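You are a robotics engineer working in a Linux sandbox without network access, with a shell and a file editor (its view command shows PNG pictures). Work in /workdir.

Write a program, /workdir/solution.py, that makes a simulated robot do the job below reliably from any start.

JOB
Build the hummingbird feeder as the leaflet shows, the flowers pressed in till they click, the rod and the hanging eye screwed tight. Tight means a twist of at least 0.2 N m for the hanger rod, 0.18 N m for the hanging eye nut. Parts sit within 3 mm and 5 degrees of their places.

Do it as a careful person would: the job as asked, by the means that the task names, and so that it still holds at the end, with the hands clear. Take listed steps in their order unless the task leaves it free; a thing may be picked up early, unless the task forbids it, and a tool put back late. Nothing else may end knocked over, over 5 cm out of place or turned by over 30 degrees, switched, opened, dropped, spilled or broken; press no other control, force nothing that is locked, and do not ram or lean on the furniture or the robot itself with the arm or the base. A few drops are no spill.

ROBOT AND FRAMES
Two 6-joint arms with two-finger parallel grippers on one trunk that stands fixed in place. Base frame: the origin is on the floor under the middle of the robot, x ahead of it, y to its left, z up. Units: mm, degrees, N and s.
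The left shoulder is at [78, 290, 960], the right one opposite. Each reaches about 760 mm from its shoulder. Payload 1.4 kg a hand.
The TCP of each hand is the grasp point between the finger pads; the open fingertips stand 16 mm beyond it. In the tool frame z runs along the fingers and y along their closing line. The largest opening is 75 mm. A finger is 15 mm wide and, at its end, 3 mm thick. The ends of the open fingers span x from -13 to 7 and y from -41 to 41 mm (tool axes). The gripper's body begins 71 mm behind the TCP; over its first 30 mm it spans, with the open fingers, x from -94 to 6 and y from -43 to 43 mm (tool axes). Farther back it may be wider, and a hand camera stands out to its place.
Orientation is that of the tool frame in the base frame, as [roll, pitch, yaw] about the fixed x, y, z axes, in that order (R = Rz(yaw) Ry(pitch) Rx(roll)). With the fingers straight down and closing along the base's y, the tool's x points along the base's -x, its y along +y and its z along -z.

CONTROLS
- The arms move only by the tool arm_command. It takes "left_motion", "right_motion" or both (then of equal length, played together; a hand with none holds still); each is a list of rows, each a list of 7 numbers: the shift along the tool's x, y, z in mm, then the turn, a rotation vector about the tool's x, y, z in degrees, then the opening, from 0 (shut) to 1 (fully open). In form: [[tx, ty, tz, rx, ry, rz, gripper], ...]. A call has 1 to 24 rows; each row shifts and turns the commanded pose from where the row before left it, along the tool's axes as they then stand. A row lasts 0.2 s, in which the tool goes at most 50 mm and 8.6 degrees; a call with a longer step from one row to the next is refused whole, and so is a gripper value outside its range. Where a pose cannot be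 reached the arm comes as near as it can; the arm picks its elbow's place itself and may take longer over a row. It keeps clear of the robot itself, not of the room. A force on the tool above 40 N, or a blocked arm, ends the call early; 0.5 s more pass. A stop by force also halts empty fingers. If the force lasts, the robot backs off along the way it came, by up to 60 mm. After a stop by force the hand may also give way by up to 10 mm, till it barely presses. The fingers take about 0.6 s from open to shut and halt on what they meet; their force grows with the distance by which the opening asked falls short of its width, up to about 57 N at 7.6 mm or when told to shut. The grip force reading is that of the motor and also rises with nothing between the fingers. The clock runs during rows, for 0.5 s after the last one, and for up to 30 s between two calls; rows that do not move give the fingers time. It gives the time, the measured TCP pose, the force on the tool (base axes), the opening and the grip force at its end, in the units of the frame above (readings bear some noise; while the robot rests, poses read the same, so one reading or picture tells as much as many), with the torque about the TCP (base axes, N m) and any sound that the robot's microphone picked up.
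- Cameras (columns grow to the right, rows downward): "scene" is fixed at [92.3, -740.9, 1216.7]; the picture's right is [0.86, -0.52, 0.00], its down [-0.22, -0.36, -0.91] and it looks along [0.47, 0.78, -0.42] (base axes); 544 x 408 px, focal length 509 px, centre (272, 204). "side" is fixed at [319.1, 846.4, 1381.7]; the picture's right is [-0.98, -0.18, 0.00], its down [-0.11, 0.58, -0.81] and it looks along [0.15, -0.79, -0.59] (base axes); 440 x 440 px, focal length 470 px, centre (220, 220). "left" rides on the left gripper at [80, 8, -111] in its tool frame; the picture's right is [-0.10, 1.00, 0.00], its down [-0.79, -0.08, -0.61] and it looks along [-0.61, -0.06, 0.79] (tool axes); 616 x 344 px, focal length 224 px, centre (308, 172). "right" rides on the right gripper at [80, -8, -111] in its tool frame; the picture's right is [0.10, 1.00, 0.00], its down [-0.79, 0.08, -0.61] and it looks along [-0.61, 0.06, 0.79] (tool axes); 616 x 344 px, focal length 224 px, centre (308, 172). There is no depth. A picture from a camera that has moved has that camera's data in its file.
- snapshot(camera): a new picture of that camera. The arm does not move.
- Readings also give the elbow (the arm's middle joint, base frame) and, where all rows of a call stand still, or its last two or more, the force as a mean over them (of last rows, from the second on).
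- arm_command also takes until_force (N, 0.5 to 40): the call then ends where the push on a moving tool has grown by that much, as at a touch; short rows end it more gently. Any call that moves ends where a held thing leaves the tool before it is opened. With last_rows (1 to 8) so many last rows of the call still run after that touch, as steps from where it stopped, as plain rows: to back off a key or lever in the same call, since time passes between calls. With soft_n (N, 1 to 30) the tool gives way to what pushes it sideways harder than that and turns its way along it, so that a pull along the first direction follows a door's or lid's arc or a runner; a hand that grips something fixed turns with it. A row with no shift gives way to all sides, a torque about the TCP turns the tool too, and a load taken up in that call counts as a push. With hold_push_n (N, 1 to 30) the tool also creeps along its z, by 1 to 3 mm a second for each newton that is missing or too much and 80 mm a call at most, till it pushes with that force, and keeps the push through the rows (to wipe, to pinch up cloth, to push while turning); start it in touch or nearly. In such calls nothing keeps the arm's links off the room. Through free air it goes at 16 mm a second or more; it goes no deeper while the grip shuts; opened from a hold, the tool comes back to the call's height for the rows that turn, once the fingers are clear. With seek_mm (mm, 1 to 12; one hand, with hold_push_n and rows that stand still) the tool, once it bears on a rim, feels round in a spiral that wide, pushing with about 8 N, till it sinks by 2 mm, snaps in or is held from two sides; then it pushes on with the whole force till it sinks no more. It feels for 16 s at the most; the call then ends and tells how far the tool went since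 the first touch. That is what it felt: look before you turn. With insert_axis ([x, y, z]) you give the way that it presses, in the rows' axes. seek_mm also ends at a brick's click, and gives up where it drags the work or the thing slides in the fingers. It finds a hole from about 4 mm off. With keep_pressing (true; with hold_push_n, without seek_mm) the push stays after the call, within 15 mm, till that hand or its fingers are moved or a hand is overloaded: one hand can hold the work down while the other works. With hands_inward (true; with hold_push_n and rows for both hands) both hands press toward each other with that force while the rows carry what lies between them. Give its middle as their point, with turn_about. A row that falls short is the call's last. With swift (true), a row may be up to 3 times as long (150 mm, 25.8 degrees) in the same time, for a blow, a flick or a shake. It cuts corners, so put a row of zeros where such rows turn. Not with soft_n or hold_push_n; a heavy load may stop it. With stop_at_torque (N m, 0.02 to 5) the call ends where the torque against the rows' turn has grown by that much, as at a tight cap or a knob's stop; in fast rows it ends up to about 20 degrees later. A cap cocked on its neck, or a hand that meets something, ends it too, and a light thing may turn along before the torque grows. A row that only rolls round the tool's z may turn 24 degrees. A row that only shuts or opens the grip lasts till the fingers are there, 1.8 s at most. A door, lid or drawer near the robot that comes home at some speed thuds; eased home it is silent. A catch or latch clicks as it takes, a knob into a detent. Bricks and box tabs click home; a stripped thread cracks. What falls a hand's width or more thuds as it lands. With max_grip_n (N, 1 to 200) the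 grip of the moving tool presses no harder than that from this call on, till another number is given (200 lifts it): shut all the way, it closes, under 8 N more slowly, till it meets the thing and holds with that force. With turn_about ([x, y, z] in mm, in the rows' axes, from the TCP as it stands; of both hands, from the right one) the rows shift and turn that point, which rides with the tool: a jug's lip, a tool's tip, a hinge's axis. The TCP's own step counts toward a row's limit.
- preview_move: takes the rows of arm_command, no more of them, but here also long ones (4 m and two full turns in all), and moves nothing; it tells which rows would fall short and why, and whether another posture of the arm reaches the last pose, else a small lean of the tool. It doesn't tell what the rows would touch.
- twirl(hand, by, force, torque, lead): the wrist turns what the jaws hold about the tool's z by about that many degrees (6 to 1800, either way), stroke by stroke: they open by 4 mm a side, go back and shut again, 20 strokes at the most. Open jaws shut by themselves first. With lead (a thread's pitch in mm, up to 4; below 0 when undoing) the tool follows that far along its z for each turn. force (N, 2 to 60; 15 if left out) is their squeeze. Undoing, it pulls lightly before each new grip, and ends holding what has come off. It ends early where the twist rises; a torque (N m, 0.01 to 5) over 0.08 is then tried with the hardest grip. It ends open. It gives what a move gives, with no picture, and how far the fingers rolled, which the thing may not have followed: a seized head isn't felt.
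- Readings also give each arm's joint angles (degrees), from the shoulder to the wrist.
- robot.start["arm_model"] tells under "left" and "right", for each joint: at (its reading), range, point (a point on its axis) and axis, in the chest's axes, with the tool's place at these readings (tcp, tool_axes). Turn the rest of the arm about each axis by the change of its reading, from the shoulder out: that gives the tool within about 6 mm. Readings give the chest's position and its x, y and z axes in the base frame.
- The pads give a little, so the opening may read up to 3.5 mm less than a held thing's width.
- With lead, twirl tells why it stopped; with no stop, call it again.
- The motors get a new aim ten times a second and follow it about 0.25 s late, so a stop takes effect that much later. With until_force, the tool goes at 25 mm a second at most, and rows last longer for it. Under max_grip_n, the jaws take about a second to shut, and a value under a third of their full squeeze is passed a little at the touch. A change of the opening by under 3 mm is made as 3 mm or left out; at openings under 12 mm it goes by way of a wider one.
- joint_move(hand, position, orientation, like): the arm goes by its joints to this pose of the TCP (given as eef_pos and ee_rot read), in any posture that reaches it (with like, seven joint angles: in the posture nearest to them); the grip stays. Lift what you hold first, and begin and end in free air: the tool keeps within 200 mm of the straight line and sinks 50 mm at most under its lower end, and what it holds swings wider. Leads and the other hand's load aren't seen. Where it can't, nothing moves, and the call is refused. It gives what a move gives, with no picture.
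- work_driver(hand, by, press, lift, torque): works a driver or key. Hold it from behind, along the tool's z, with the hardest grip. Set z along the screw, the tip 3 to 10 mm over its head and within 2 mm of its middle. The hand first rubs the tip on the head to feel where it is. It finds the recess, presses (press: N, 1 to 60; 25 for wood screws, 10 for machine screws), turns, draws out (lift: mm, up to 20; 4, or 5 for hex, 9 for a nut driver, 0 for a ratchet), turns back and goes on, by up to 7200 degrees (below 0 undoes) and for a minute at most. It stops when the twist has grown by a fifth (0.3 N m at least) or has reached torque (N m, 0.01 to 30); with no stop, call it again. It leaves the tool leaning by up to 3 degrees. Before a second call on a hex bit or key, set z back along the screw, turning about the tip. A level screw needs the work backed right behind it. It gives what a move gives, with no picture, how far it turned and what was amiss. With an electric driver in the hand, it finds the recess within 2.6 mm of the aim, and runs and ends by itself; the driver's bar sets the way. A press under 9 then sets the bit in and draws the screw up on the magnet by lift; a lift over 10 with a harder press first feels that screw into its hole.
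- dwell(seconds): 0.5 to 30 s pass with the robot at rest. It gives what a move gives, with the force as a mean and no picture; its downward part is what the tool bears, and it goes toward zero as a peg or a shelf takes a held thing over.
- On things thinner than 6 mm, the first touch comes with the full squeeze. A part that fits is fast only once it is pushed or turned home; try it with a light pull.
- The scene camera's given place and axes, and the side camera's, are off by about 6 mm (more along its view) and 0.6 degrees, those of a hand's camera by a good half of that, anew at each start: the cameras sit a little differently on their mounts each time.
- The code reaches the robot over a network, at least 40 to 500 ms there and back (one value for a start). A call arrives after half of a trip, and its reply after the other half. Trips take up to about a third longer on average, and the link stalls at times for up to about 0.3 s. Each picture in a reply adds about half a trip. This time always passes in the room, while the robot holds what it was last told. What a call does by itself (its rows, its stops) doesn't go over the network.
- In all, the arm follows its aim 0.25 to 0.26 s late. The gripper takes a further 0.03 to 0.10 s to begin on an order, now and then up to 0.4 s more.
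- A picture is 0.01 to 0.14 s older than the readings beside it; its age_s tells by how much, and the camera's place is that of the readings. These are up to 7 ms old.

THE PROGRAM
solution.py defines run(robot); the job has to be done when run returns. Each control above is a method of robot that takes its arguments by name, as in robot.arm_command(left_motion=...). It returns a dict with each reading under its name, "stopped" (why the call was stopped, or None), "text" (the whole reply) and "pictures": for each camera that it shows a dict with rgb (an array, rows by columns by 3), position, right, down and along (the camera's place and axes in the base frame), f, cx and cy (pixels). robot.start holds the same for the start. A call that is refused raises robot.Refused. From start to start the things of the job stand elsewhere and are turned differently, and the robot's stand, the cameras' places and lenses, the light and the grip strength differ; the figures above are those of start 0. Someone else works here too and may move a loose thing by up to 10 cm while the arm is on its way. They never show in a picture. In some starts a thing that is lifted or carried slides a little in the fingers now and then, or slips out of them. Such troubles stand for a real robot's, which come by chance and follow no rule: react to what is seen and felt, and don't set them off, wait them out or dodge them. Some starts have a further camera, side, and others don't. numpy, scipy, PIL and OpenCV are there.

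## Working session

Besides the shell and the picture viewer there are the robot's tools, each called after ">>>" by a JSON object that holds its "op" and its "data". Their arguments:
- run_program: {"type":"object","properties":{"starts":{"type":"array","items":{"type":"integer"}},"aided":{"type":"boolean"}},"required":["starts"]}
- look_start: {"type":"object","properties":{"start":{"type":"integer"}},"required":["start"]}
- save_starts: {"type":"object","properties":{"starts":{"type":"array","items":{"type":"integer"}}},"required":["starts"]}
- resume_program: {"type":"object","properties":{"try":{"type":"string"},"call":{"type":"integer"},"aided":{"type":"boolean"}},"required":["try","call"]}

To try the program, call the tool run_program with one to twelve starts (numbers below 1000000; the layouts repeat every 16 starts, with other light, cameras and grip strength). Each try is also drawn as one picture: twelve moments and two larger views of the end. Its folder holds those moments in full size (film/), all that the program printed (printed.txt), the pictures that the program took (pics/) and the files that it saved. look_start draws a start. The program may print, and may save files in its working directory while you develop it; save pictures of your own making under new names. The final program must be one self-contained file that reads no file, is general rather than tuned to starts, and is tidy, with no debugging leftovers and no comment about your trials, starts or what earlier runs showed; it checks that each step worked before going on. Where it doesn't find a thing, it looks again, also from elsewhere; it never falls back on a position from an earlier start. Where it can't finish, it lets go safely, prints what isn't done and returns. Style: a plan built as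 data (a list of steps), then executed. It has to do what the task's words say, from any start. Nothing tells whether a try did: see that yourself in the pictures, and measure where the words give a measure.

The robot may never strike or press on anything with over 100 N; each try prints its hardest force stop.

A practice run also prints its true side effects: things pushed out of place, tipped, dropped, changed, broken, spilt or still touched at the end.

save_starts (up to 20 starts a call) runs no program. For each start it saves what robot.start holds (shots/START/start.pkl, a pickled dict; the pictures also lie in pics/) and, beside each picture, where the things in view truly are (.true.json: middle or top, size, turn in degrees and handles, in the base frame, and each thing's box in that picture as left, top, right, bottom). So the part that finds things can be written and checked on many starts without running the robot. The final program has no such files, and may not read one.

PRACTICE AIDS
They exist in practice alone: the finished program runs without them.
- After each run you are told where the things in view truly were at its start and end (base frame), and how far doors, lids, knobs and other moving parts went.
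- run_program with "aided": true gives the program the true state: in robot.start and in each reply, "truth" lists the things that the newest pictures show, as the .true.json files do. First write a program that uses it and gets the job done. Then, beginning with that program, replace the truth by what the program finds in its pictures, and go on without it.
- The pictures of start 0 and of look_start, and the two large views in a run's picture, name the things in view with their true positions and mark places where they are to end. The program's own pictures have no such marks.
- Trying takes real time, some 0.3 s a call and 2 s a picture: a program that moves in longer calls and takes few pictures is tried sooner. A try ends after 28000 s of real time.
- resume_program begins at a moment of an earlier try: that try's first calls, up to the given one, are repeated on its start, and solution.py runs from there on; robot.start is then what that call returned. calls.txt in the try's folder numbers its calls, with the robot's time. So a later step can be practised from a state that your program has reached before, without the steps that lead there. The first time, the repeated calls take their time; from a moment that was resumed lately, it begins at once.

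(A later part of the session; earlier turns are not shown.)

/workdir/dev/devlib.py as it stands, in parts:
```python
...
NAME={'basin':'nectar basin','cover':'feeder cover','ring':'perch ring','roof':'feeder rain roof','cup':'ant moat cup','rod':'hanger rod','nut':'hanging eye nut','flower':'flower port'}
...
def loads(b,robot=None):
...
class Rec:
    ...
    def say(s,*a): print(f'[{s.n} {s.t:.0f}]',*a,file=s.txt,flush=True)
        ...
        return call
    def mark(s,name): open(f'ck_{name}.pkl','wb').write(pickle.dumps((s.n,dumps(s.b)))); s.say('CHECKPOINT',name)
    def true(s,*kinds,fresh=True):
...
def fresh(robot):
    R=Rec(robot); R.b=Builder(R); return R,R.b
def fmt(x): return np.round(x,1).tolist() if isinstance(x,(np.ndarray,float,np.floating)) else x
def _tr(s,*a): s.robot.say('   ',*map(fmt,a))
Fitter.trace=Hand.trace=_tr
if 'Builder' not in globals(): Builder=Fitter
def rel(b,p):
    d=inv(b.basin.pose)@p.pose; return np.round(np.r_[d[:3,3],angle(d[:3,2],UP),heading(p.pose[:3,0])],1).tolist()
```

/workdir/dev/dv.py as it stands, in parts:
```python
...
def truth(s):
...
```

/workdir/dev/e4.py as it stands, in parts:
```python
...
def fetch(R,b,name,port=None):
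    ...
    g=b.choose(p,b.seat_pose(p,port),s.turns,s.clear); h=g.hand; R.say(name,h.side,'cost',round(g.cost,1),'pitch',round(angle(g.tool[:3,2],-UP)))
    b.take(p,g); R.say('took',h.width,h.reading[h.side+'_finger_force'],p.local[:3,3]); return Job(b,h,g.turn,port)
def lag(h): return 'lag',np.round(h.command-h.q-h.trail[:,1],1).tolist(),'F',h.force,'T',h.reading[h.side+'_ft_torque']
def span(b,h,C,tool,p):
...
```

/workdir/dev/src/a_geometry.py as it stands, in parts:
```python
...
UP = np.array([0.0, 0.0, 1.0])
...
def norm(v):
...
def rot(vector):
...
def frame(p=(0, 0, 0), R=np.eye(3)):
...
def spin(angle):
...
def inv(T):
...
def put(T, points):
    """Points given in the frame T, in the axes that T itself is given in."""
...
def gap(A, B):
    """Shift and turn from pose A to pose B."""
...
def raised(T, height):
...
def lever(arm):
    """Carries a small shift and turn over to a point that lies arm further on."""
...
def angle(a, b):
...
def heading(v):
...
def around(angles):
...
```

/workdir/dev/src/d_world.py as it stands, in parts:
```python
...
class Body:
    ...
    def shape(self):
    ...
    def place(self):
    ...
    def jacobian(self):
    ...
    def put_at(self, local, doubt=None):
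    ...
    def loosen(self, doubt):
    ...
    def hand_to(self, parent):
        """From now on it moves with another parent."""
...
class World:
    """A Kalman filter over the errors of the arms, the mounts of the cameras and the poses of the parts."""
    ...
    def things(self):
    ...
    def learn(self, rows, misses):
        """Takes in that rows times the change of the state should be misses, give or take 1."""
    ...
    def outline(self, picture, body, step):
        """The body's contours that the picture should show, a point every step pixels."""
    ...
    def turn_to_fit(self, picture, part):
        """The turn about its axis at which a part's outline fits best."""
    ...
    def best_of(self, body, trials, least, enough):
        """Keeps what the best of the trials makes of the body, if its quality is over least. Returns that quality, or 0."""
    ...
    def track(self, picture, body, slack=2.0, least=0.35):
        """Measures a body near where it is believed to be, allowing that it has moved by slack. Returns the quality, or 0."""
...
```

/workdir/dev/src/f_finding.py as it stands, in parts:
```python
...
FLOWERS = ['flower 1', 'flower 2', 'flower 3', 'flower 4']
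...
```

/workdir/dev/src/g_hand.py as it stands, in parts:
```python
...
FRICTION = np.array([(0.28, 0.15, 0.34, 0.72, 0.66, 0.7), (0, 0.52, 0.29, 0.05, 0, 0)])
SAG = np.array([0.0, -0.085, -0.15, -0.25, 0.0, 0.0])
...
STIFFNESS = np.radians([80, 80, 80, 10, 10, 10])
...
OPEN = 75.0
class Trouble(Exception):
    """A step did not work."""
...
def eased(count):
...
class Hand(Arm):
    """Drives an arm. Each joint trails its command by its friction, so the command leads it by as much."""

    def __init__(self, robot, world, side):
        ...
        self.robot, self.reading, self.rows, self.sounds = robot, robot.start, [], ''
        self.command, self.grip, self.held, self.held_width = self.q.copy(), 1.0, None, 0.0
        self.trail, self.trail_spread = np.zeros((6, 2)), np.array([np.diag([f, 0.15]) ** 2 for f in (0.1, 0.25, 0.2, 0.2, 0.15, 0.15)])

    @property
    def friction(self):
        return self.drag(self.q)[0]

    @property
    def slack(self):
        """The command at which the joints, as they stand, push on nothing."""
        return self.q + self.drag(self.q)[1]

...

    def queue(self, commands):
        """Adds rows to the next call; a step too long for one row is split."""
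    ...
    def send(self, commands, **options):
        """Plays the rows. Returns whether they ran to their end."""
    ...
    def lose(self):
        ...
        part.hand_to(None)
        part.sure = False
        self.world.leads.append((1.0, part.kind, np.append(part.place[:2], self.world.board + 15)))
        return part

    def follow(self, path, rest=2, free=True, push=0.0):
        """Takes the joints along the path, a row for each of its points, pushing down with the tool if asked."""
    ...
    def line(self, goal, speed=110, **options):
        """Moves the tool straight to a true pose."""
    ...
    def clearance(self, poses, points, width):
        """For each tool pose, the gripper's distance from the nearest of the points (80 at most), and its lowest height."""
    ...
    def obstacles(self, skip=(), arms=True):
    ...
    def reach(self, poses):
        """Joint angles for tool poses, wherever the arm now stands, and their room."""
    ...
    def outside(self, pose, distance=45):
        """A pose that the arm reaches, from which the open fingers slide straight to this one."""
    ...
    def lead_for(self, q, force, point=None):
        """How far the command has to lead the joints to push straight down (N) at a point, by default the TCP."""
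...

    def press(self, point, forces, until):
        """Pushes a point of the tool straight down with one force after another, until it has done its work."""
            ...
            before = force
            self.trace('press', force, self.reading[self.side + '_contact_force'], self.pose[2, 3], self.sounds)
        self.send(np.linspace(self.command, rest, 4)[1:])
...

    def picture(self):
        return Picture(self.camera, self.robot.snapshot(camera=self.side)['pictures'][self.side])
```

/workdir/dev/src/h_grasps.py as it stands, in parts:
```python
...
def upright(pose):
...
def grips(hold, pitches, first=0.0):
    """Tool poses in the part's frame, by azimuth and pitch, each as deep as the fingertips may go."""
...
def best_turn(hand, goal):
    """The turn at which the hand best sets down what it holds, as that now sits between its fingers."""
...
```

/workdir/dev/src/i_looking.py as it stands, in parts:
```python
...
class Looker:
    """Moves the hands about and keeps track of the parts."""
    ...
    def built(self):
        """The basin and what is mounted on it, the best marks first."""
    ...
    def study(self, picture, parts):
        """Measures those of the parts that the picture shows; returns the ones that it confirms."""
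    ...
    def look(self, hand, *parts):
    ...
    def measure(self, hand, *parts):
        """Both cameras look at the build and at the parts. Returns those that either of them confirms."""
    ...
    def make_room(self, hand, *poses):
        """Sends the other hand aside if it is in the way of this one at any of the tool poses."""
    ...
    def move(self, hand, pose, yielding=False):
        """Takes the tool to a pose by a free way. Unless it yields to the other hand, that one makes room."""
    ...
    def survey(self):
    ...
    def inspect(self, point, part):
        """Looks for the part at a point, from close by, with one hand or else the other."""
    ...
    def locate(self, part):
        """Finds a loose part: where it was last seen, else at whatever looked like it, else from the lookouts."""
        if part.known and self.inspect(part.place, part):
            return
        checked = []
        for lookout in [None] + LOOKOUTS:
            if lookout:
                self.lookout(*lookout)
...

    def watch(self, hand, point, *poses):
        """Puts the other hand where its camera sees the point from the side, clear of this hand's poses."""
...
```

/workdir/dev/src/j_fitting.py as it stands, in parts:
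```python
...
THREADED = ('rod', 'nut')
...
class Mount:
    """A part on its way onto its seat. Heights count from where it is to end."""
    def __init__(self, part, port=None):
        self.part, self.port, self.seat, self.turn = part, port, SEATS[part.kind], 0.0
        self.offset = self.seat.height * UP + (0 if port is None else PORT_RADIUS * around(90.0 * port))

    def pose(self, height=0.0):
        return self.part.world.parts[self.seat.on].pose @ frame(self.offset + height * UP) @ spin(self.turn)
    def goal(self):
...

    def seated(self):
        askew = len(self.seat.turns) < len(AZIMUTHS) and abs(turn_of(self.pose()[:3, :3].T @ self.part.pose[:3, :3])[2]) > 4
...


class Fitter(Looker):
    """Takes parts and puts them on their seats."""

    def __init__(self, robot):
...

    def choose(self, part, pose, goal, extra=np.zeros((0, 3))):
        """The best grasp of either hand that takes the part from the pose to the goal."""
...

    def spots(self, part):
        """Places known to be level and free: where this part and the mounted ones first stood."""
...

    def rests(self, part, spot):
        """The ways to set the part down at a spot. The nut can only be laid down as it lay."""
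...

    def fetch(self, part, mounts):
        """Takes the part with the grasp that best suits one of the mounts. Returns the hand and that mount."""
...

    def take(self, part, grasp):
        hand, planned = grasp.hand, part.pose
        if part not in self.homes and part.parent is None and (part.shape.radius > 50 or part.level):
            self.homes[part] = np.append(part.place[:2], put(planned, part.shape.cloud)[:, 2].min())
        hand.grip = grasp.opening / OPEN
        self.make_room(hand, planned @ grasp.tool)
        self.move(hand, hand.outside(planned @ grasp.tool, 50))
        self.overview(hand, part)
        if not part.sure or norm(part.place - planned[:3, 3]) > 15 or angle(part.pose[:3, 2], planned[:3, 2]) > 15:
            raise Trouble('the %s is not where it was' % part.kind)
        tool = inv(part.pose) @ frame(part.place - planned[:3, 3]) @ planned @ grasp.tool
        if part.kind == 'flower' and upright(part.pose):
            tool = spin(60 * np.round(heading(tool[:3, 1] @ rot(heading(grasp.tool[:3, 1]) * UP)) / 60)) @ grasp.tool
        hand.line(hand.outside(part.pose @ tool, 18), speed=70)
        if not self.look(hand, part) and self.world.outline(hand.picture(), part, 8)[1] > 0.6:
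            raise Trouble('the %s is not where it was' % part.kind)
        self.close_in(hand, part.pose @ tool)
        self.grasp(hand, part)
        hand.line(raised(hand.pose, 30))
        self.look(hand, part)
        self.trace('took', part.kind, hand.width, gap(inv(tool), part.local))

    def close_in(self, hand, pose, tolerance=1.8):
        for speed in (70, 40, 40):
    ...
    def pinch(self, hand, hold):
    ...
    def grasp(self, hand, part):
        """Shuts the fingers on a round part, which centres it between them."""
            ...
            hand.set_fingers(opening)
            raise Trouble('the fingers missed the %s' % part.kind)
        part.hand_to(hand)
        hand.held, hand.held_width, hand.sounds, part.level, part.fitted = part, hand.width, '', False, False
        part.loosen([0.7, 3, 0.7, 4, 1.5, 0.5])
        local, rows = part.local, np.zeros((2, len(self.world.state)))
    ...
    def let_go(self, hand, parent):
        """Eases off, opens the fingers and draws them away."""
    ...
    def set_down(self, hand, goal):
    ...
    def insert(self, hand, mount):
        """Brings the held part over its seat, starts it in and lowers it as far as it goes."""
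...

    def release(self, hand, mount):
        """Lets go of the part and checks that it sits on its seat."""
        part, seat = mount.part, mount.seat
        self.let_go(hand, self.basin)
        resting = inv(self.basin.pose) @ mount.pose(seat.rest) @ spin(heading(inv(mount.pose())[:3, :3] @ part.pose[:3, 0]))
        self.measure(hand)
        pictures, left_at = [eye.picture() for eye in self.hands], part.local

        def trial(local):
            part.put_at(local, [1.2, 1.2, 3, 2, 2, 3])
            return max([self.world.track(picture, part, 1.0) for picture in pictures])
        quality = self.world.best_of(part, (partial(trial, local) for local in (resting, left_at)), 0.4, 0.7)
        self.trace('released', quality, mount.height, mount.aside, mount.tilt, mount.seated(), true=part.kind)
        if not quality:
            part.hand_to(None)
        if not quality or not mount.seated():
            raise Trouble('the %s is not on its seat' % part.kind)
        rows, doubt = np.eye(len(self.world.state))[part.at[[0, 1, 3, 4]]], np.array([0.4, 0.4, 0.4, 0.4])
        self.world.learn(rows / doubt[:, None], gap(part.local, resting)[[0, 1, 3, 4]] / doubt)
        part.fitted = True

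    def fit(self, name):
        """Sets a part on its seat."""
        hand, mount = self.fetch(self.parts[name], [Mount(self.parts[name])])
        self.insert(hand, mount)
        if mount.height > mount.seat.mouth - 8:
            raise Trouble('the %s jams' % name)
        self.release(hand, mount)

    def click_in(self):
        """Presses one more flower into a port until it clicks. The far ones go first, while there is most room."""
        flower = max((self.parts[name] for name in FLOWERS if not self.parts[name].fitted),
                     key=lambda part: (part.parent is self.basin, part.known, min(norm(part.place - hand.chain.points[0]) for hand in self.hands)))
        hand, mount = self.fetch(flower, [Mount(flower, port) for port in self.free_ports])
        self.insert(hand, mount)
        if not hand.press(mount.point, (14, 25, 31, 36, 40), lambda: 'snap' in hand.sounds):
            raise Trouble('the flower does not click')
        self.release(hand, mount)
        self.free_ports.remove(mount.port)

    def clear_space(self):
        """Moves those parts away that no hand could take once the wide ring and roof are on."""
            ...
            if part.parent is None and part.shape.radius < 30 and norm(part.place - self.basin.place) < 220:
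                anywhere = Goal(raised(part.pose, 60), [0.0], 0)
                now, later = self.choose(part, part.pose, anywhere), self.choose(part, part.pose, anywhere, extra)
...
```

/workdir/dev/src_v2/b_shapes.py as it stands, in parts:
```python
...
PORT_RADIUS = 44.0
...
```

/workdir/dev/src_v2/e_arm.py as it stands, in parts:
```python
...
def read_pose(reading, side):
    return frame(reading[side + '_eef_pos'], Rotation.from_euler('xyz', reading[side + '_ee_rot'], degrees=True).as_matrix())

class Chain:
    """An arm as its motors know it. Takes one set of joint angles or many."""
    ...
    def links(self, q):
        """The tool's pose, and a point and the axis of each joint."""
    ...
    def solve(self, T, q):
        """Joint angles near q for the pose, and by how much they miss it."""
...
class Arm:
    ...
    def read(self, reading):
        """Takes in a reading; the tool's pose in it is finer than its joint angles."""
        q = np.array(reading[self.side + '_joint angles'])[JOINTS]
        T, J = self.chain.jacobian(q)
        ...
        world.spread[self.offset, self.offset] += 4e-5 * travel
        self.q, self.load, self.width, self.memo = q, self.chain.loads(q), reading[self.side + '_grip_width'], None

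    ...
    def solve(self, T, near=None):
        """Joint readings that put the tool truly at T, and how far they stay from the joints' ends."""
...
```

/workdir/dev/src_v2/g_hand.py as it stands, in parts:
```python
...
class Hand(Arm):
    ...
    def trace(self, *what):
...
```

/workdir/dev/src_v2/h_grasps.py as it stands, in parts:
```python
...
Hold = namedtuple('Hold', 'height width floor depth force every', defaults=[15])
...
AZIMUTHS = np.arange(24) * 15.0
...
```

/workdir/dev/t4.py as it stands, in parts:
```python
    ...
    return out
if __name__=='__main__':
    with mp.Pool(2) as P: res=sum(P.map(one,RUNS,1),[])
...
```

```bash
cd /workdir/dev; python3 - <<'E'
p='/workdir/dev/src/j_fitting.py'; s=open(p).read()
def swap(a,b,new):
    global s
    i=s.index(a); j=s.index(b,i); s=s[:i]+new+s[j:]
swap("    def spots(","    def fetch(",'''    def rests(self, part, pose):
        """The ways to set down a part that now has the pose, upright or as it lies, where it or a mounted part first stood."""
        others = self.left.obstacles(skip=[part], arms=False)
        others, size = others[others[:, 2] < self.world.board + 70, :2], part.shape.radius if upright(pose) else part.shape.size
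        lying = frame(-np.append(put(pose, part.shape.middle)[:2], put(pose, part.shape.cloud)[:, 2].min())) @ pose
        for other, home in self.homes.items():
            spare = other.shape.radius - size - 5
            for spot in [home, *(home + spare * around([0, 90, 180, 270]) if spare > 20 else ())]:
                if (other is part or other.fitted and spare > 0) and norm(others - spot[:2]).min() > size + 3:
                    yield Goal(frame(spot), AZIMUTHS, 30)
                    for turn in () if upright(pose) else AZIMUTHS[::3]:
                        yield Goal(frame(spot) @ spin(turn) @ lying, [0.0], 30)

    def relay(self, part, goal, limit=np.inf):
        """Moves the part to a spot from which it goes to the goal at a cost under the limit. Returns whether there was one."""
        options = []
        for rest in sorted(self.rests(part, part.pose), key=lambda rest: max(norm(rest.pose[:3, 3] - hand.chain.points[0]) for hand in self.hands)):
            first = self.choose(part, part.pose, rest)
            second = first and self.choose(part, rest.pose, goal)
            if second and second.cost < limit:
                options.append((second.cost + first.cost / 2, first, rest))
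                if len(options) == 6:
                    break
        if options:
            cost, first, rest = min(options, key=lambda option: option[0])
            self.trace('relay', part.kind, first.hand.side, first.cost, cost - first.cost / 2, rest.pose[:3, 3], upright(rest.pose))
            self.take(part, first)
            self.set_down(first.hand, rest)
        return bool(options)

''')
swap("    def take(","    def close_in(",'''    def take(self, part, grasp):
        hand, planned = grasp.hand, part.pose
        hand.grip = grasp.opening / OPEN
        self.make_room(hand, planned @ grasp.tool)
        self.move(hand, hand.outside(planned @ grasp.tool, 50))
        for back in (50, 18):
            picture = hand.picture()
            if not self.study(picture, [part]) and (back > 20 or self.world.outline(picture, part, 8)[1] > 0.6):
                raise Trouble('the %s is not where it was' % part.kind)
            if back > 20:
                hand.line(hand.outside(part.pose @ grasp.tool, 18), speed=70)
        self.close_in(hand, part.pose @ grasp.tool)
        if part.parent is None and part.pose[2, 2] > 0.99:
            self.homes.setdefault(part, part.place)
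        self.grasp(hand, part)
        hand.line(raised(hand.pose, 30))
        self.look(hand, part)
        self.trace('took', part.kind, hand.width, gap(inv(grasp.tool), part.local))

''')
swap("    def release(","    def clear_space(",'''    def release(self, hand, mount):
        """Lets go of the part. Returns whether it is then seen on its seat."""
        part = mount.part
        self.let_go(hand, self.basin)
        mount.turn = mount.turn if part.kind == 'ring' else heading(put(inv(mount.goal().pose), part.place + part.pose[:3, 0]) - put(inv(mount.goal().pose), part.place))
        pictures, left_at = [eye.picture() for eye in self.hands], part.local
        for picture in pictures:
            self.study(picture, self.built())

        def trial(local):
            part.put_at(local, [1.2, 1.2, 3, 2, 2, 3])
            return max([self.world.track(picture, part, 1.0) for picture in pictures])
        resting = inv(self.basin.pose) @ mount.pose(mount.seat.rest)
        seen = self.world.best_of(part, (partial(trial, local) for local in (resting, left_at)), 0.4, 0.7)
        self.trace('released', seen, mount.height, mount.aside, mount.tilt, mount.seated(), true=part.kind)
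        if not seen:
            part.put_at(resting, [1.2, 1.2, 3, 2, 2, 3])
        return seen and mount.seated()

    def fasten(self, mount):
        """From now on the part counts as mounted, square on its seat."""
        part, sideways = mount.part, [0, 1, 3, 4]
        misses = gap(part.local, inv(self.basin.pose) @ mount.pose())
        self.world.learn(np.eye(len(self.world.state))[part.at[sideways]] / 0.4, misses[sideways] / 0.4)
        part.fitted = part.sure = True

    def fit(self, name):
        """Sets a part on its seat."""
        hand, mount = self.fetch(self.parts[name], [Mount(self.parts[name])])
        self.insert(hand, mount)
        if mount.height > mount.seat.mouth - 8:
            raise Trouble('the %s jams' % name)
        if not self.release(hand, mount):
            raise Trouble('the %s is not on its seat' % name)
        self.fasten(mount)

    def click_in(self):
        """Presses one more flower into a port until it clicks. The far ones go first, while there is most room."""
        flower = max((self.parts[name] for name in FLOWERS if not self.parts[name].fitted),
                     key=lambda part: (part.known, min(norm(part.place - hand.chain.points[0]) for hand in self.hands)))
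        hand, mount = self.fetch(flower, [Mount(flower, port) for port in self.free_ports])
        self.insert(hand, mount)
        if not hand.press(mount.point, (14, 25, 31, 36, 40), lambda: 'snap' in hand.sounds):
            raise Trouble('the flower does not click')
        self.release(hand, mount)
        self.fasten(mount)
        self.free_ports.remove(mount.port)

''')
s=s.replace("""        mount.turn = mount.turn if part.kind == 'ring' else heading(put(inv(mount.goal().pose), part.place + part.pose[:3, 0]) - put(inv(mount.goal().pose), part.place))
""","""        if not mount.keyed:
            mount.turn += mount.askew
""")
swap("    def seated(","\n\nclass Fitter",'''    @property
    def askew(self):
        return heading(self.part.pose[:3, 0] @ self.pose()[:3, :3])

    def seated(self):
        return self.aside < 2.5 and self.tilt < 4 and abs(self.askew) < 4 and self.height < self.seat.rest + 2.5
''')
s=s.replace("""(0 if port is None else PORT_RADIUS * around(90.0 * port))
""","""(0 if port is None else PORT_RADIUS * around(90.0 * port))
        self.keyed = len(self.seat.turns) < len(AZIMUTHS)
""")
s=s.replace("Goal(raised(part.pose, 60), [0.0], 0)","Goal(part.pose, [0.0], 30)")
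open(p,'w').write(s)

p='/workdir/dev/src/i_looking.py'; s=open(p).read()
s=s.replace('''        if part.known and self.inspect(part.place, part):
            return
        checked = []
''','''        if part.known and self.inspect(part.place, part):
            return
        part.hand_to(None)
        checked = []
''')
open(p,'w').write(s)
p='/workdir/dev/src/g_hand.py'; s=open(p).read()
s=s.replace('''        part.sure = False
        self.world.leads.append((1.0, part.kind, np.append(part.place[:2], self.world.board + 15)))
''','''        part.put_at(raised(part.pose, self.world.board - put(part.pose, part.shape.cloud)[:, 2].min()), [20, 20, 5, 10, 10, 0])
        part.sure = False
''')
open(p,'w').write(s)
E
cat > src/k_screwing.py <<'E'


# ---------------------------------------------------------------- screwing

PITCH = 1.2
SWEEP = np.arange(-180, 180, 7.5)
KNOBS = {'rod': Hold(78, 23.4, 60, 4, 45), 'nut': Hold(8, 26, 1.5, 6, 45)}

# A hand holds a part with this tool pose, in the frame of the screw's axis, and turns it from start to end.
Stroke = namedtuple('Stroke', 'hand tool start end')


def sweep(hand, axis, tool, points, width):
    """For each turn in SWEEP, how far the hand can take the tool pose clockwise about the axis from there."""
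    poses = axis @ spin(SWEEP) @ tool
    q, room = hand.reach(poses)
    free = (room > 5) & (hand.clearance(poses, points, width)[0] > 2)
    linked = free & np.roll(free, 1) & (np.abs(q - np.roll(q, 1, 0)).max(1) < 16)
    return 7.5 * np.array([next(k for k in range(len(SWEEP)) if k == 30 or not linked[i - k]) for i in range(len(SWEEP))])


def swing(hand, axis, tool, start, end, pace, push=0.0):
    """Takes the tool about the axis from one turn to another, pace degrees a row at most; if asked, pushing down meanwhile."""
    turns = start + np.r_[0, eased(int(1.5 * abs(end - start) / pace) + 2)[:, 0]] * (end - start)
    path = hand.reach(axis @ spin(turns) @ tool)[0]
    if push:
        hand.queue([hand.command + hand.lead_for(hand.q, share * push) for share in (0.5, 1)])
    if not hand.follow(path, free=not push, push=push):
        raise Trouble('the %s arm was stopped in its stroke' % hand.side)


class Builder(Fitter):
    """Screws the threaded parts on, and recovers from what goes wrong."""

    def axis(self, part):
        """An upright frame on the screw's axis, at the foot of the part."""
        height = KNOBS[part.kind].height
        return frame(put(part.pose, height * UP) - height * UP)

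    def start_thread(self, hand, mount):
        """Gives the held part its first turn. Returns whether it then withstands a light pull."""
        part = mount.part
        axis = frame(mount.pose(mount.height)[:3, 3])
        tool = inv(axis) @ hand.pose
        span = sweep(hand, axis, tool, hand.obstacles(), hand.width)[len(SWEEP) // 2]
        swing(hand, axis, tool, 0, -span, 14, push=3.0)
        hand.send([hand.slack] * 2)
        self.measure(hand, part)
        pose, before = hand.pose, mount.height
        hand.line(raised(pose, 12), speed=40, free=False)
        self.basin.loosen([1, 1, 4, 1, 1, 2])
        self.measure(hand, part)
        holds = mount.height < before + 4.5
        self.trace('pull', span, 'before', before, 'after', mount.height, 'rose', hand.pose[2, 3] - pose[2, 3], holds, true=part.kind)
        if holds:
            hand.line(raised(pose, -1), speed=40, free=False)
        self.basin.loosen([1, 1, 4, 1, 1, 2])
        self.basin.level = False
        return holds

    def best_stroke(self, part):
        """The longest stroke that either hand can make, steep ones preferred."""
        hold, axis, others, options = KNOBS[part.kind], self.axis(part), self.left.obstacles(skip=[part], arms=False), []
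        pitches = np.arange(0, 61, 7.5)
        for hand in self.hands:
            for pitch, tool in zip(pitches, grips(hold, pitches)[0]):
                spans = sweep(hand, axis, tool, others, hold.width + 16)
                start = SWEEP[spans.argmax()]
                options.append((spans.max() - 0.5 * abs(pitch - 10), Stroke(hand, tool, start, start - spans.max())))
        stroke = max(options, key=lambda option: option[0])[1]
        self.trace('stroke', stroke.hand.side, angle(stroke.tool[:3, 2], -UP), stroke.start, stroke.end)
        if stroke.start - stroke.end < 30:
            raise Trouble('no hand can turn the %s' % part.kind)
        return stroke

    def turned_along(self, hand, part):
        """Looks at the build after a stroke. Returns by how much it has turned with the screw, within a quarter turn."""
        before, ring = heading(self.basin.pose[:3, 0]), self.built()[0]
        pictures = [eye.picture() for eye in (hand, self.other(hand))]
        best = max(pictures, key=lambda picture: self.world.outline(picture, ring, 8)[1])
        self.basin.put_at(self.basin.local @ spin(self.world.turn_to_fit(best, ring)))
        self.basin.loosen([1.5, 1.5, 0, 0, 0, 2])
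        part.loosen([0, 0, 0.6, 0, 0, 8 * bool(part.shape.symmetry)])
        seen = [self.study(picture, [mark for mark in self.built() if mark is not part] + [part]) for picture in pictures]
        self.trace('seen', [''.join(mark.kind[:2] for mark in marks) for marks in seen], quiet=True)
        if not any(seen):
            self.measure(hand, part)
        return (before - heading(self.basin.pose[:3, 0]) + 10) % 90 - 10

    def regrip(self, stroke, part, at):
        hand, hold = stroke.hand, KNOBS[part.kind]
        self.close_in(hand, self.axis(part) @ spin(at) @ stroke.tool, 2.5)
        if not self.pinch(hand, hold):
            self.trace('missed', hand.width)
            raise Trouble('the fingers missed the %s' % part.kind)

    def make_stroke(self, stroke, mount, start, end, push):
        """Grips the part, turns it pushing down, lets go and swings back. Returns how far the build turned along."""
        hand, part, axis = stroke.hand, mount.part, self.axis(mount.part)
        self.regrip(stroke, part, start)
        swing(hand, axis, stroke.tool, start, end, 18, push)
        self.trace('swung', hand.twist(axis), hand.reading[hand.side + '_ft_torque'], hand.reading[hand.side + '_contact_force'], quiet=True)
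        hand.queue([hand.slack + hand.lead_for(hand.q, share * push) for share in (0.4, -0.1, -0.1)])
        hand.set_fingers(hand.width + 17)
        swing(hand, axis, stroke.tool, end, start, 24)
        part.put_at(raised(part.local, (end - start) / 360 * PITCH * (mount.height > 0.5)) @ spin(end - start))
        return self.turned_along(hand, part)

    def run_down(self, mount):
        """Turns the part stroke by stroke until it meets its seat, which shows in that the whole build turns along."""
        part = mount.part
        stroke = self.best_stroke(part)
        hand, poses = stroke.hand, self.axis(part) @ spin(np.linspace(stroke.start, stroke.end, 6)) @ stroke.tool
        hand.grip = (KNOBS[part.kind].width + 16) / OPEN
        self.watch(hand, part.place, *poses)
        self.move(hand, hand.outside(poses[0]))
        self.measure(hand, part)
        for _ in range(int(12 * 360 / (stroke.start - stroke.end))):
            along = self.make_stroke(stroke, mount, stroke.start, stroke.end, 8.0)
            self.trace('stroked', mount.height, 'along', along, self.basin.place, true=part.kind)
            if mount.height < 1.2 and along > 15:
                return stroke
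        raise Trouble('the %s does not run down' % part.kind)

    def screw_on(self, name):
        """Starts a threaded part on its thread and runs it down."""
        part = self.parts[name]
        mount = Mount(part)
        if not part.fitted:
            hand, _ = self.fetch(part, [mount])
            for last in (False, False, True):
                self.insert(hand, mount)
                if self.start_thread(hand, mount):
                    break
                if last:
                    raise Trouble('the thread of the %s does not take' % name)
            self.release(hand, mount)
            self.fasten(mount)
        return mount

    def recover(self):
        """Sets down what the hands hold, and takes them clear."""
        for hand in self.hands:
            if hand.held:
                hand.line(raised(hand.pose, 5))
                self.put_away(hand)
            hand.queue([hand.slack])
            hand.set_fingers(hand.width + 14)
            hand.line(hand.outside(hand.pose))

    def put_away(self, hand):
        part = hand.held
        if norm((part.place - self.basin.place)[:2]) < 60:
            mount = Mount(part)
            hand.line(raised(hand.pose, max(0, mount.seat.clear - mount.height)))
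        for rest in self.rests(part, hand.taken_at):
            if best_turn(hand, rest) is not None:
                return self.set_down(hand, rest)
        raise Trouble('there is no place for the %s' % part.kind)
E
python3 - <<'E'
p='/workdir/dev/src/g_hand.py'; s=open(p).read()
s=s.replace('''    def press(self''','''    def twist(self, axis):
        """The clockwise torque about an upright axis with which the joints push, beyond their friction."""
        T, J = self.chain.jacobian(self.q)
        rates = np.linalg.solve(lever(axis[:3, 3] - self.pose[:3, 3]) @ J, (0, 0, 0, 0, 0, -1))
        return float(STIFFNESS * (self.command - self.slack) @ rates - STIFFNESS * self.friction @ np.abs(rates))

    def press(self''')
s=s.replace("self.held, self.held_width = self.q.copy(), 1.0, None, 0.0","self.held, self.held_width, self.taken_at = self.q.copy(), 1.0, None, 0.0, None")
open(p,'w').write(s)
p='/workdir/dev/src/j_fitting.py'; s=open(p).read()
s=s.replace('''        part.hand_to(hand)
        hand.held, hand.held_width, hand.sounds, part.level, part.fitted = part, hand.width, '', False, False
''','''        hand.held, hand.held_width, hand.taken_at, hand.sounds, part.level = part, hand.width, part.pose, '', False
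        part.hand_to(hand)
''')
open(p,'w').write(s)
p='/workdir/dev/devlib.py'; s=open(p).read()
s=s.replace('''def _tr(s,*a): s.robot.say('   ',*map(fmt,a))
Fitter.trace=Hand.trace=_tr
if 'Builder' not in globals(): Builder=Fitter
''','''def _tr(s,*a,quiet=False,true=None):
    R=s.robot
    if true and R.truth: a+=('TRUE',R.true(true,'basin',*(['ring'] if true in THREADED else [])))
    R.say('      .' if quiet else '   ',*map(fmt,a))
Looker.trace=Hand.trace=_tr
''').replace("def fmt(x): return np.round(x,1).tolist() if isinstance(x,(np.ndarray,float,np.floating)) else x","def fmt(x): return np.round(x,1).tolist() if isinstance(x,np.ndarray) else round(float(x),2) if isinstance(x,(float,np.floating)) else x")
open(p,'w').write(s)
E
cat > fake.py <<'E'
from dv import *
import traceback
class Fake:
    Refused=RuntimeError
    def __init__(s,n):
        s.start=pickle.load(open(f'/workdir/shots/{n}/start.pkl','rb')); s.k={h:Chain(s.start,h) for h in ('left','right')}; s.q={h:k.zero.copy() for h,k in s.k.items()}; s.T={h:k.tool for h,k in s.k.items()}; s.c=dict(s.q); s.t=0; s.w={h:75. for h in s.k}; s.b=None
    def reading(s):
        r=dict(time=s.t,stopped=None,text='',truth=[])
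        for h,k in s.k.items():
            T=k.links(s.q[h])[0]; r.update({h+'_eef_pos':T[:3,3],h+'_ee_rot':Rotation.from_matrix(T[:3,:3]).as_euler('xyz',degrees=True),h+'_joint angles':np.insert(s.q[h],2,0),h+'_grip_width':s.w[h],h+'_contact_force':[0,0,0],h+'_ft_torque':[0,0,0],h+'_finger_force':0})
        return r
    def arm_command(s,**kw):
        for h,k in s.k.items():
            for row in kw.get(h+'_motion',[]):
                assert norm(np.array(row[:3]))<(150 if kw.get('swift') else 50) and norm(np.array(row[3:6]))<(25.8 if kw.get('swift') else 8.6),row
                s.T[h]=s.T[h]@frame(row[:3],rot(row[3:6])); s.c[h]=k.solve(s.T[h],s.c[h])[0]; L=k.loads(s.q[h]); f=FRICTION[0]+FRICTION[1]*abs(L)
                s.q[h]=np.clip(s.q[h],s.c[h]-SAG*L-f,s.c[h]-SAG*L+f); s.t+=.2; s.w[h]=row[6]*75
        s.t+=.7; return s.reading()
    def snapshot(s,camera): s.t+=.3; return dict(text='',pictures={camera:s.start['pictures'][camera]})
def placed(n):
    F=Fake(n); b=Builder(F); th=truth(n); fl=[t for t in th if t['name']==NAME['flower']]
    for name,p in b.parts.items():
        ts=fl[int(name[-1])-1:][:1] if p.kind=='flower' else [t for t in th if t['name']==NAME[p.kind]]
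        if not ts: continue
        t=ts[0]; R=rot(t['yaw']*UP)@rot((t['tilt'],0,0)); p.put_at(frame(t['centre']-R@p.shape.middle,R),[1]*6); p.known=True
    return F,b
def dry(n,path,show=False):
    """runs an experiment on the kinematic fake, without pictures"""
    import core,os
    F,b=placed(n); os.makedirs(f'/tmp/fake/start{n}',exist_ok=True); os.chdir(f'/tmp/fake/start{n}'); g=vars(core); exec(open('/workdir/dev/'+path).read(),g)
    R=Rec(F); R.b=b; b.robot=R; t0=time.process_time()
    for h in b.hands: h.robot=R
    for p in b.parts.values(): p.sure=True
    K=type(b); K.study=lambda s,pic,parts:[p for p in parts if p.known]
    def ov(s,h,wanted=None):
        h.picture()
        for p in s.world.things(): p.sure=True
    K.overview=ov; World.track=lambda *a,**k:.8; World.turn_to_fit=lambda *a:0.; Rec.mark=lambda s,name:s.say('CHECKPOINT',name)
    sf=Hand.set_fingers
    def set_fingers(s,w,force=None):
        if w==0:
            d,w=min([(norm(put(p.pose,H[p.kind].height*UP)-s.pose[:3,3]),H[p.kind].width-1) for p in b.world.things() for H in (HOLDS,KNOBS) if p.kind in H])
        return sf(s,w,force)
    Hand.set_fingers=set_fingers; Hand.lead_for=lambda s,q,f,point=None:np.zeros(6)
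    pr=Hand.press
    def press(s,*a): r=pr(s,*a); return True
    Hand.press=press
    st=K.start_thread
    def start_thread(s,h,m):
        pose=h.pose; st(s,h,m); h.line(raised(h.pose,pose[2,3]-h.pose[2,3])); return True
    K.start_thread=start_thread
    ta=K.turned_along
    K.turned_along=lambda s,h,p:ta(s,h,p)+30*(Mount(p).height<.6)
    g['fresh']=lambda robot:(R,b); g['resume']=lambda robot,path:(R,b); g['run'](F)
    t=open('log.txt').read(); L=t.split('\n')
    return '\n'.join(l for l in L if show and '      .' not in l or any(k in l for k in KEYS))+(t[-900:] if 'Traceback' in t else '')+f'\n== {n} {F.t:.0f}s cpu {time.process_time()-t0:.0f}'
KEYS=os.environ.get('KEYS','TROUBLE,relay,stroke ').split(',')
def _d(n): return dry(int(n),sys.argv[1],n.startswith('0') and len(n)>1)
if __name__=='__main__':
    from multiprocessing import Pool
    with Pool(2,maxtasksperchild=1) as P:
        for o in P.imap(_d,sys.argv[2:]): print(o)
E
cat > e5.py <<'E'
import traceback
START=int(os.getcwd().split('start')[-1].split('_')[0]) if 'start' in os.getcwd() else 0
def attempt(R,b,name,f,*a,tries=3):
    for k in range(tries):
        try:
            r=f(*a); R.mark(name); return r
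        except Trouble as e:
            R.say('TROUBLE',name,e); b.recover()
    raise Trouble('gave up '+name)
def run(robot):
    R,b=fresh(robot)
    try:
        b.survey(); R.mark('survey')
        attempt(R,b,'cover',b.fit,'cover'); attempt(R,b,'space',b.clear_space); attempt(R,b,'ring',b.fit,'ring')
        for i in range(4): attempt(R,b,f'flower{i}',b.click_in)
        m=attempt(R,b,'rod',b.screw_on,'rod'); attempt(R,b,'roddown',b.run_down,m); b.recover()
        attempt(R,b,'roof',b.fit,'roof'); attempt(R,b,'cup',b.fit,'cup')
        m=attempt(R,b,'nut',b.screw_on,'nut'); attempt(R,b,'nutdown',b.run_down,m); b.recover()
    except Exception: R.say(traceback.format_exc())
E
time python3 fake.py e5.py 00 2>&1 | cut -c1-170 | head -150
```

```text
[8 11] CHECKPOINT survey
[10 13]     fetch cover [452.0, 370.0, 744.1] ('left', np.float64(1.7), 30)
[18 24]     took cover 24.6 [-0.1, 0.0, -0.0, 0.0, -0.0, 0.1]
[25 33]     aim 5.39 [0.2, -0.1, -0.1] tilt 0.03 babacoco
[28 36]     dipped -5.35 aside 1.75 tilt 1.12
[29 39]     lower 12.62 0.09
[30 41]     lower -3.04 0.1
[34 45]     released 0.8 0.0 0.0 0.0 True
[34 45] CHECKPOINT cover
[34 45]     space cup 0.08 0.48
[34 45]     space flower 0.12 0.12
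[34 45]     space flower 0.08 0.08
[34 45]     space flower 0.09 0.09
[34 45]     space flower 2.99 2.99
[34 45] CHECKPOINT space
[36 48]     fetch ring [481.0, -180.0, 744.2] ('right', np.float64(5.6), 38)
[44 59]     took ring 36.2 [-0.1, 0.0, -0.0, 0.0, -0.0, 0.0]
[51 69]     aim 5.51 [0.2, 0.1, -0.1] tilt 0.02 cobacobariri
[54 71]     dipped -5.59 aside 1.75 tilt 1.09
[55 74]     lower -3.38 0.21
[59 78]     released 0.8 0.0 0.0 0.0 True
[59 78] CHECKPOINT ring
[61 81]     fetch flower [652.0, 209.0, 744.5] ('left', np.float64(3.9), 38)
[69 92]     took flower 29.5 [-0.1, 0.0, -0.0, 0.0, 0.0, 0.0]
[76 100]     aim 5.41 [0.3, -0.0, -0.1] tilt 0.03 ricobaricobaflfl
[79 103]     dipped -5.39 aside 1.89 tilt 1.05
[80 105]     press 14 [0, 0, 0] 806.97 
[81 106]     press 25 [0, 0, 0] 806.97 
[82 108]     press 31 [0, 0, 0] 806.97 
[83 109]     press 36 [0, 0, 0] 806.97 
[84 111]     press 40 [0, 0, 0] 806.97 
[89 116]     released 0.8 1.0 0.0 0.0 True
[89 116] CHECKPOINT flower0
[92 122]     fetch flower [393.0, -7.0, 744.5] ('left', np.float64(1.3), 15)
[101 138]     took flower 29.5 [-0.6, 0.0, -0.0, -0.0, -0.1, 0.0]
[107 144]     aim 5.39 [0.3, 0.0, -0.1] tilt 0.03 ricobaricobaflfl
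[110 146]     dipped -5.35 aside 2.14 tilt 1.21
[111 148]     press 14 [0, 0, 0] 807.43 
[112 150]     press 25 [0, 0, 0] 807.43 
[113 151]     press 31 [0, 0, 0] 807.43 
[114 153]     press 36 [0, 0, 0] 807.43 
[115 154]     press 40 [0, 0, 0] 807.43 
[120 159]     released 0.8 1.0 0.0 0.0 True
[120 159] CHECKPOINT flower1
[122 163]     fetch flower [358.0, 48.0, 735.5] ('right', np.float64(3.0), 30)
[131 178]     took flower 29.5 [-0.7, 0.0, -0.0, -0.1, -0.1, -0.1]
[138 189]     aim 5.54 [0.1, 0.2, -0.0] tilt 0.01 ricobaricobaflfl
[141 191]     dipped -5.53 aside 1.96 tilt 1.15
[142 193]     press 14 [0, 0, 0] 807.02 
[143 195]     press 25 [0, 0, 0] 807.02 
[144 196]     press 31 [0, 0, 0] 807.02 
[145 198]     press 36 [0, 0, 0] 807.02 
[146 199]     press 40 [0, 0, 0] 807.02 
[151 204]     released 0.8 1.0 0.0 0.0 True
[151 204] CHECKPOINT flower2
[153 207]     fetch flower [397.0, 155.0, 744.5] ('left', np.float64(3.5), 30)
[161 218]     took flower 29.5 [-0.2, -0.0, 0.0, 0.0, -0.0, 0.1]
[168 228]     aim 5.32 [0.3, 0.2, -0.1] tilt 0.05 ricobaricobaflfl
[171 230]     dipped -5.26 aside 1.99 tilt 1.09
[172 233]     press 14 [0, 0, 0] 807.51 
[173 234]     press 25 [0, 0, 0] 807.51 
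[174 236]     press 31 [0, 0, 0] 807.51 
[175 237]     press 36 [0, 0, 0] 807.51 
[176 239]     press 40 [0, 0, 0] 807.51 
[181 244]     released 0.8 1.0 0.0 0.0 True
[181 244] CHECKPOINT flower3
[183 247]     fetch rod [523.0, -319.0, 743.9] ('right', np.float64(5.5), 53)
[191 258]     took rod 4.6 [-0.1, -0.0, 0.0, 0.1, 0.0, 0.1]
[198 267]     aim 5.83 [0.1, -0.1, -0.0] tilt 0.04 ricobaricobaroro
[201 270]     dipped -5.42 aside 1.43 tilt 1.05
[208 278]     pull 67.5 before 5.31 after 16.98 rose 11.66 False
[213 284]     released 0.8 8.8 0.0 0.0 True
[213 284] CHECKPOINT rod
[213 284]     stroke left 45.0 30.0 -82.5
[214 288]     move left [537.1, 17.1, 921.4] 45.0 spare -1.8
[224 306]     stroked 8.43 along 0.0 [568.0, 35.0, 744.2]
[230 316]     stroked 8.05 along 0.0 [568.0, 35.0, 744.2]
[236 326]     stroked 7.68 along 0.0 [568.0, 35.0, 744.2]
[242 336]     stroked 7.3 along 0.0 [568.0, 35.0, 744.2]
[248 346]     stroked 6.93 along 0.0 [568.0, 35.0, 744.2]
[254 356]     stroked 6.55 along 0.0 [568.0, 35.0, 744.2]
[260 366]     stroked 6.18 along 0.0 [568.0, 35.0, 744.2]
[266 376]     stroked 5.8 along 0.0 [568.0, 35.0, 744.2]
[272 386]     stroked 5.43 along 0.0 [568.0, 35.0, 744.2]
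[278 396]     stroked 5.05 along 0.0 [568.0, 35.0, 744.2]
[284 406]     stroked 4.68 along 0.0 [568.0, 35.0, 744.2]
[290 416]     stroked 4.3 along 0.0 [568.0, 35.0, 744.2]
[296 426]     stroked 3.93 along 0.0 [568.0, 35.0, 744.2]
[302 436]     stroked 3.55 along 0.0 [568.0, 35.0, 744.2]
[308 446]     stroked 3.18 along 0.0 [568.0, 35.0, 744.2]
[314 456]     stroked 2.8 along 0.0 [568.0, 35.0, 744.2]
[320 466]     stroked 2.43 along 0.0 [568.0, 35.0, 744.2]
[326 476]     stroked 2.05 along 0.0 [568.0, 35.0, 744.2]
[332 486]     stroked 1.68 along 0.0 [568.0, 35.0, 744.2]
[338 496]     stroked 1.3 along 0.0 [568.0, 35.0, 744.2]
[344 506]     stroked 0.93 along 0.0 [568.0, 35.0, 744.2]
[350 516]     stroked 0.55 along 30.0 [568.0, 35.0, 744.2]
[350 516] CHECKPOINT roddown
[354 524]     move left [602.1, 318.8, 866.3] 22.0 spare -0.39
[356 527]     fetch roof [623.0, 322.0, 744.4] ('left', np.float64(4.8), 45)
[364 539]     took roof 25.8 [0.2, -0.0, 0.0, 0.5, 0.0, 0.4]
[371 549]     aim 6.16 [-0.1, -0.8, -0.0] tilt 0.08 ricorobaricorobaroro
[374 551]     dipped -5.44 aside 0.94 tilt 1.14
[375 554]     lower 37.73 0.8
[376 557]     lower 21.86 0.8
[377 559]     lower 5.98 0.81
[378 561]     lower -2.88 0.8
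[382 565]     released 0.8 0.0 0.0 0.0 True
[382 565] CHECKPOINT roof
[384 567]     fetch cup [431.0, 82.0, 744.2] ('left', np.float64(2.6), 38)
[392 578]     took cup 50.5 [-0.2, -0.0, 0.0, 0.3, -0.0, 0.4]
[398 586]     aim 5.96 [-0.3, -0.5, 0.0] tilt 0.07 rirocorobarirocorobacucu
[401 588]     dipped -5.36 aside 0.57 tilt 1.1
[402 591]     lower 17.3 0.59
[403 594]     lower 1.82 0.61
[404 595]     lower -1.95 0.64
[408 599]     released 0.8 0.0 0.0 0.0 True
[408 599] CHECKPOINT cup
[410 603]     fetch nut [373.6, -321.3, 756.0] ('right', np.float64(9.0), 73)
[418 614]     took nut 25.0 [-0.1, 0.0, 0.1, 0.1, -0.0, 0.0]
[425 624]     aim 5.74 [-0.1, 0.1, 0.0] tilt 0.05 rirocorobarirocorobanunu
[428 626]     dipped -5.51 aside 0.21 tilt 1.08
[435 634]     pull 60.0 before 4.81 after 16.64 rose 11.84 False
[440 640]     released 0.8 8.2 0.0 0.0 True
[440 640] CHECKPOINT nut
[440 640]     stroke left 52.5 22.5 -82.5
[451 660]     stroked 7.85 along 0.0 [568.0, 35.0, 744.2]
[457 669]     stroked 7.5 along 0.0 [568.0, 35.0, 744.2]
[463 679]     stroked 7.15 along 0.0 [568.0, 35.0, 744.2]
[469 688]     stroked 6.8 along 0.0 [568.0, 35.0, 744.2]
[475 698]     stroked 6.45 along 0.0 [568.0, 35.0, 744.2]
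[481 708]     stroked 6.1 along 0.0 [568.0, 35.0, 744.2]
[487 717]     stroked 5.75 along 0.0 [568.0, 35.0, 744.2]
[493 727]     stroked 5.4 along 0.0 [568.0, 35.0, 744.2]
[499 736]     stroked 5.05 along 0.0 [568.0, 35.0, 744.2]
[505 746]     stroked 4.7 along 0.0 [568.0, 35.0, 744.2]
[511 756]     stroked 4.35 along 0.0 [568.0, 35.0, 744.2]
[517 765]     stroked 4.0 along 0.0 [568.0, 35.0, 744.2]
[523 775]     stroked 3.65 along 0.0 [568.0, 35.0, 744.2]
[529 784]     stroked 3.3 along 0.0 [568.0, 35.0, 744.2]
[535 794]     stroked 2.95 along 0.0 [568.0, 35.0, 744.2]
[541 804]     stroked 2.6 along 0.0 [568.0, 35.0, 744.2]
[547 813]     stroked 2.25 along 0.0 [568.0, 35.0, 744.2]
[553 823]     stroked 1.9 along 0.0 [568.0, 35.0, 744.2]
[559 832]     stroked 1.55 along 0.0 [568.0, 35.0, 744.2]
[565 842]     stroked 1.2 along 0.0 [568.0, 35.0, 744.2]
[571 852]     stroked 0.85 along 0.0 [568.0, 35.0, 744.2]
[577 861]     stroked 0.5 along 30.0 [568.0, 35.0, 744.2]
[577 861] CHECKPOINT nutdown

real	0m23.937s
user	0m24.709s
sys	0m1.699s
```

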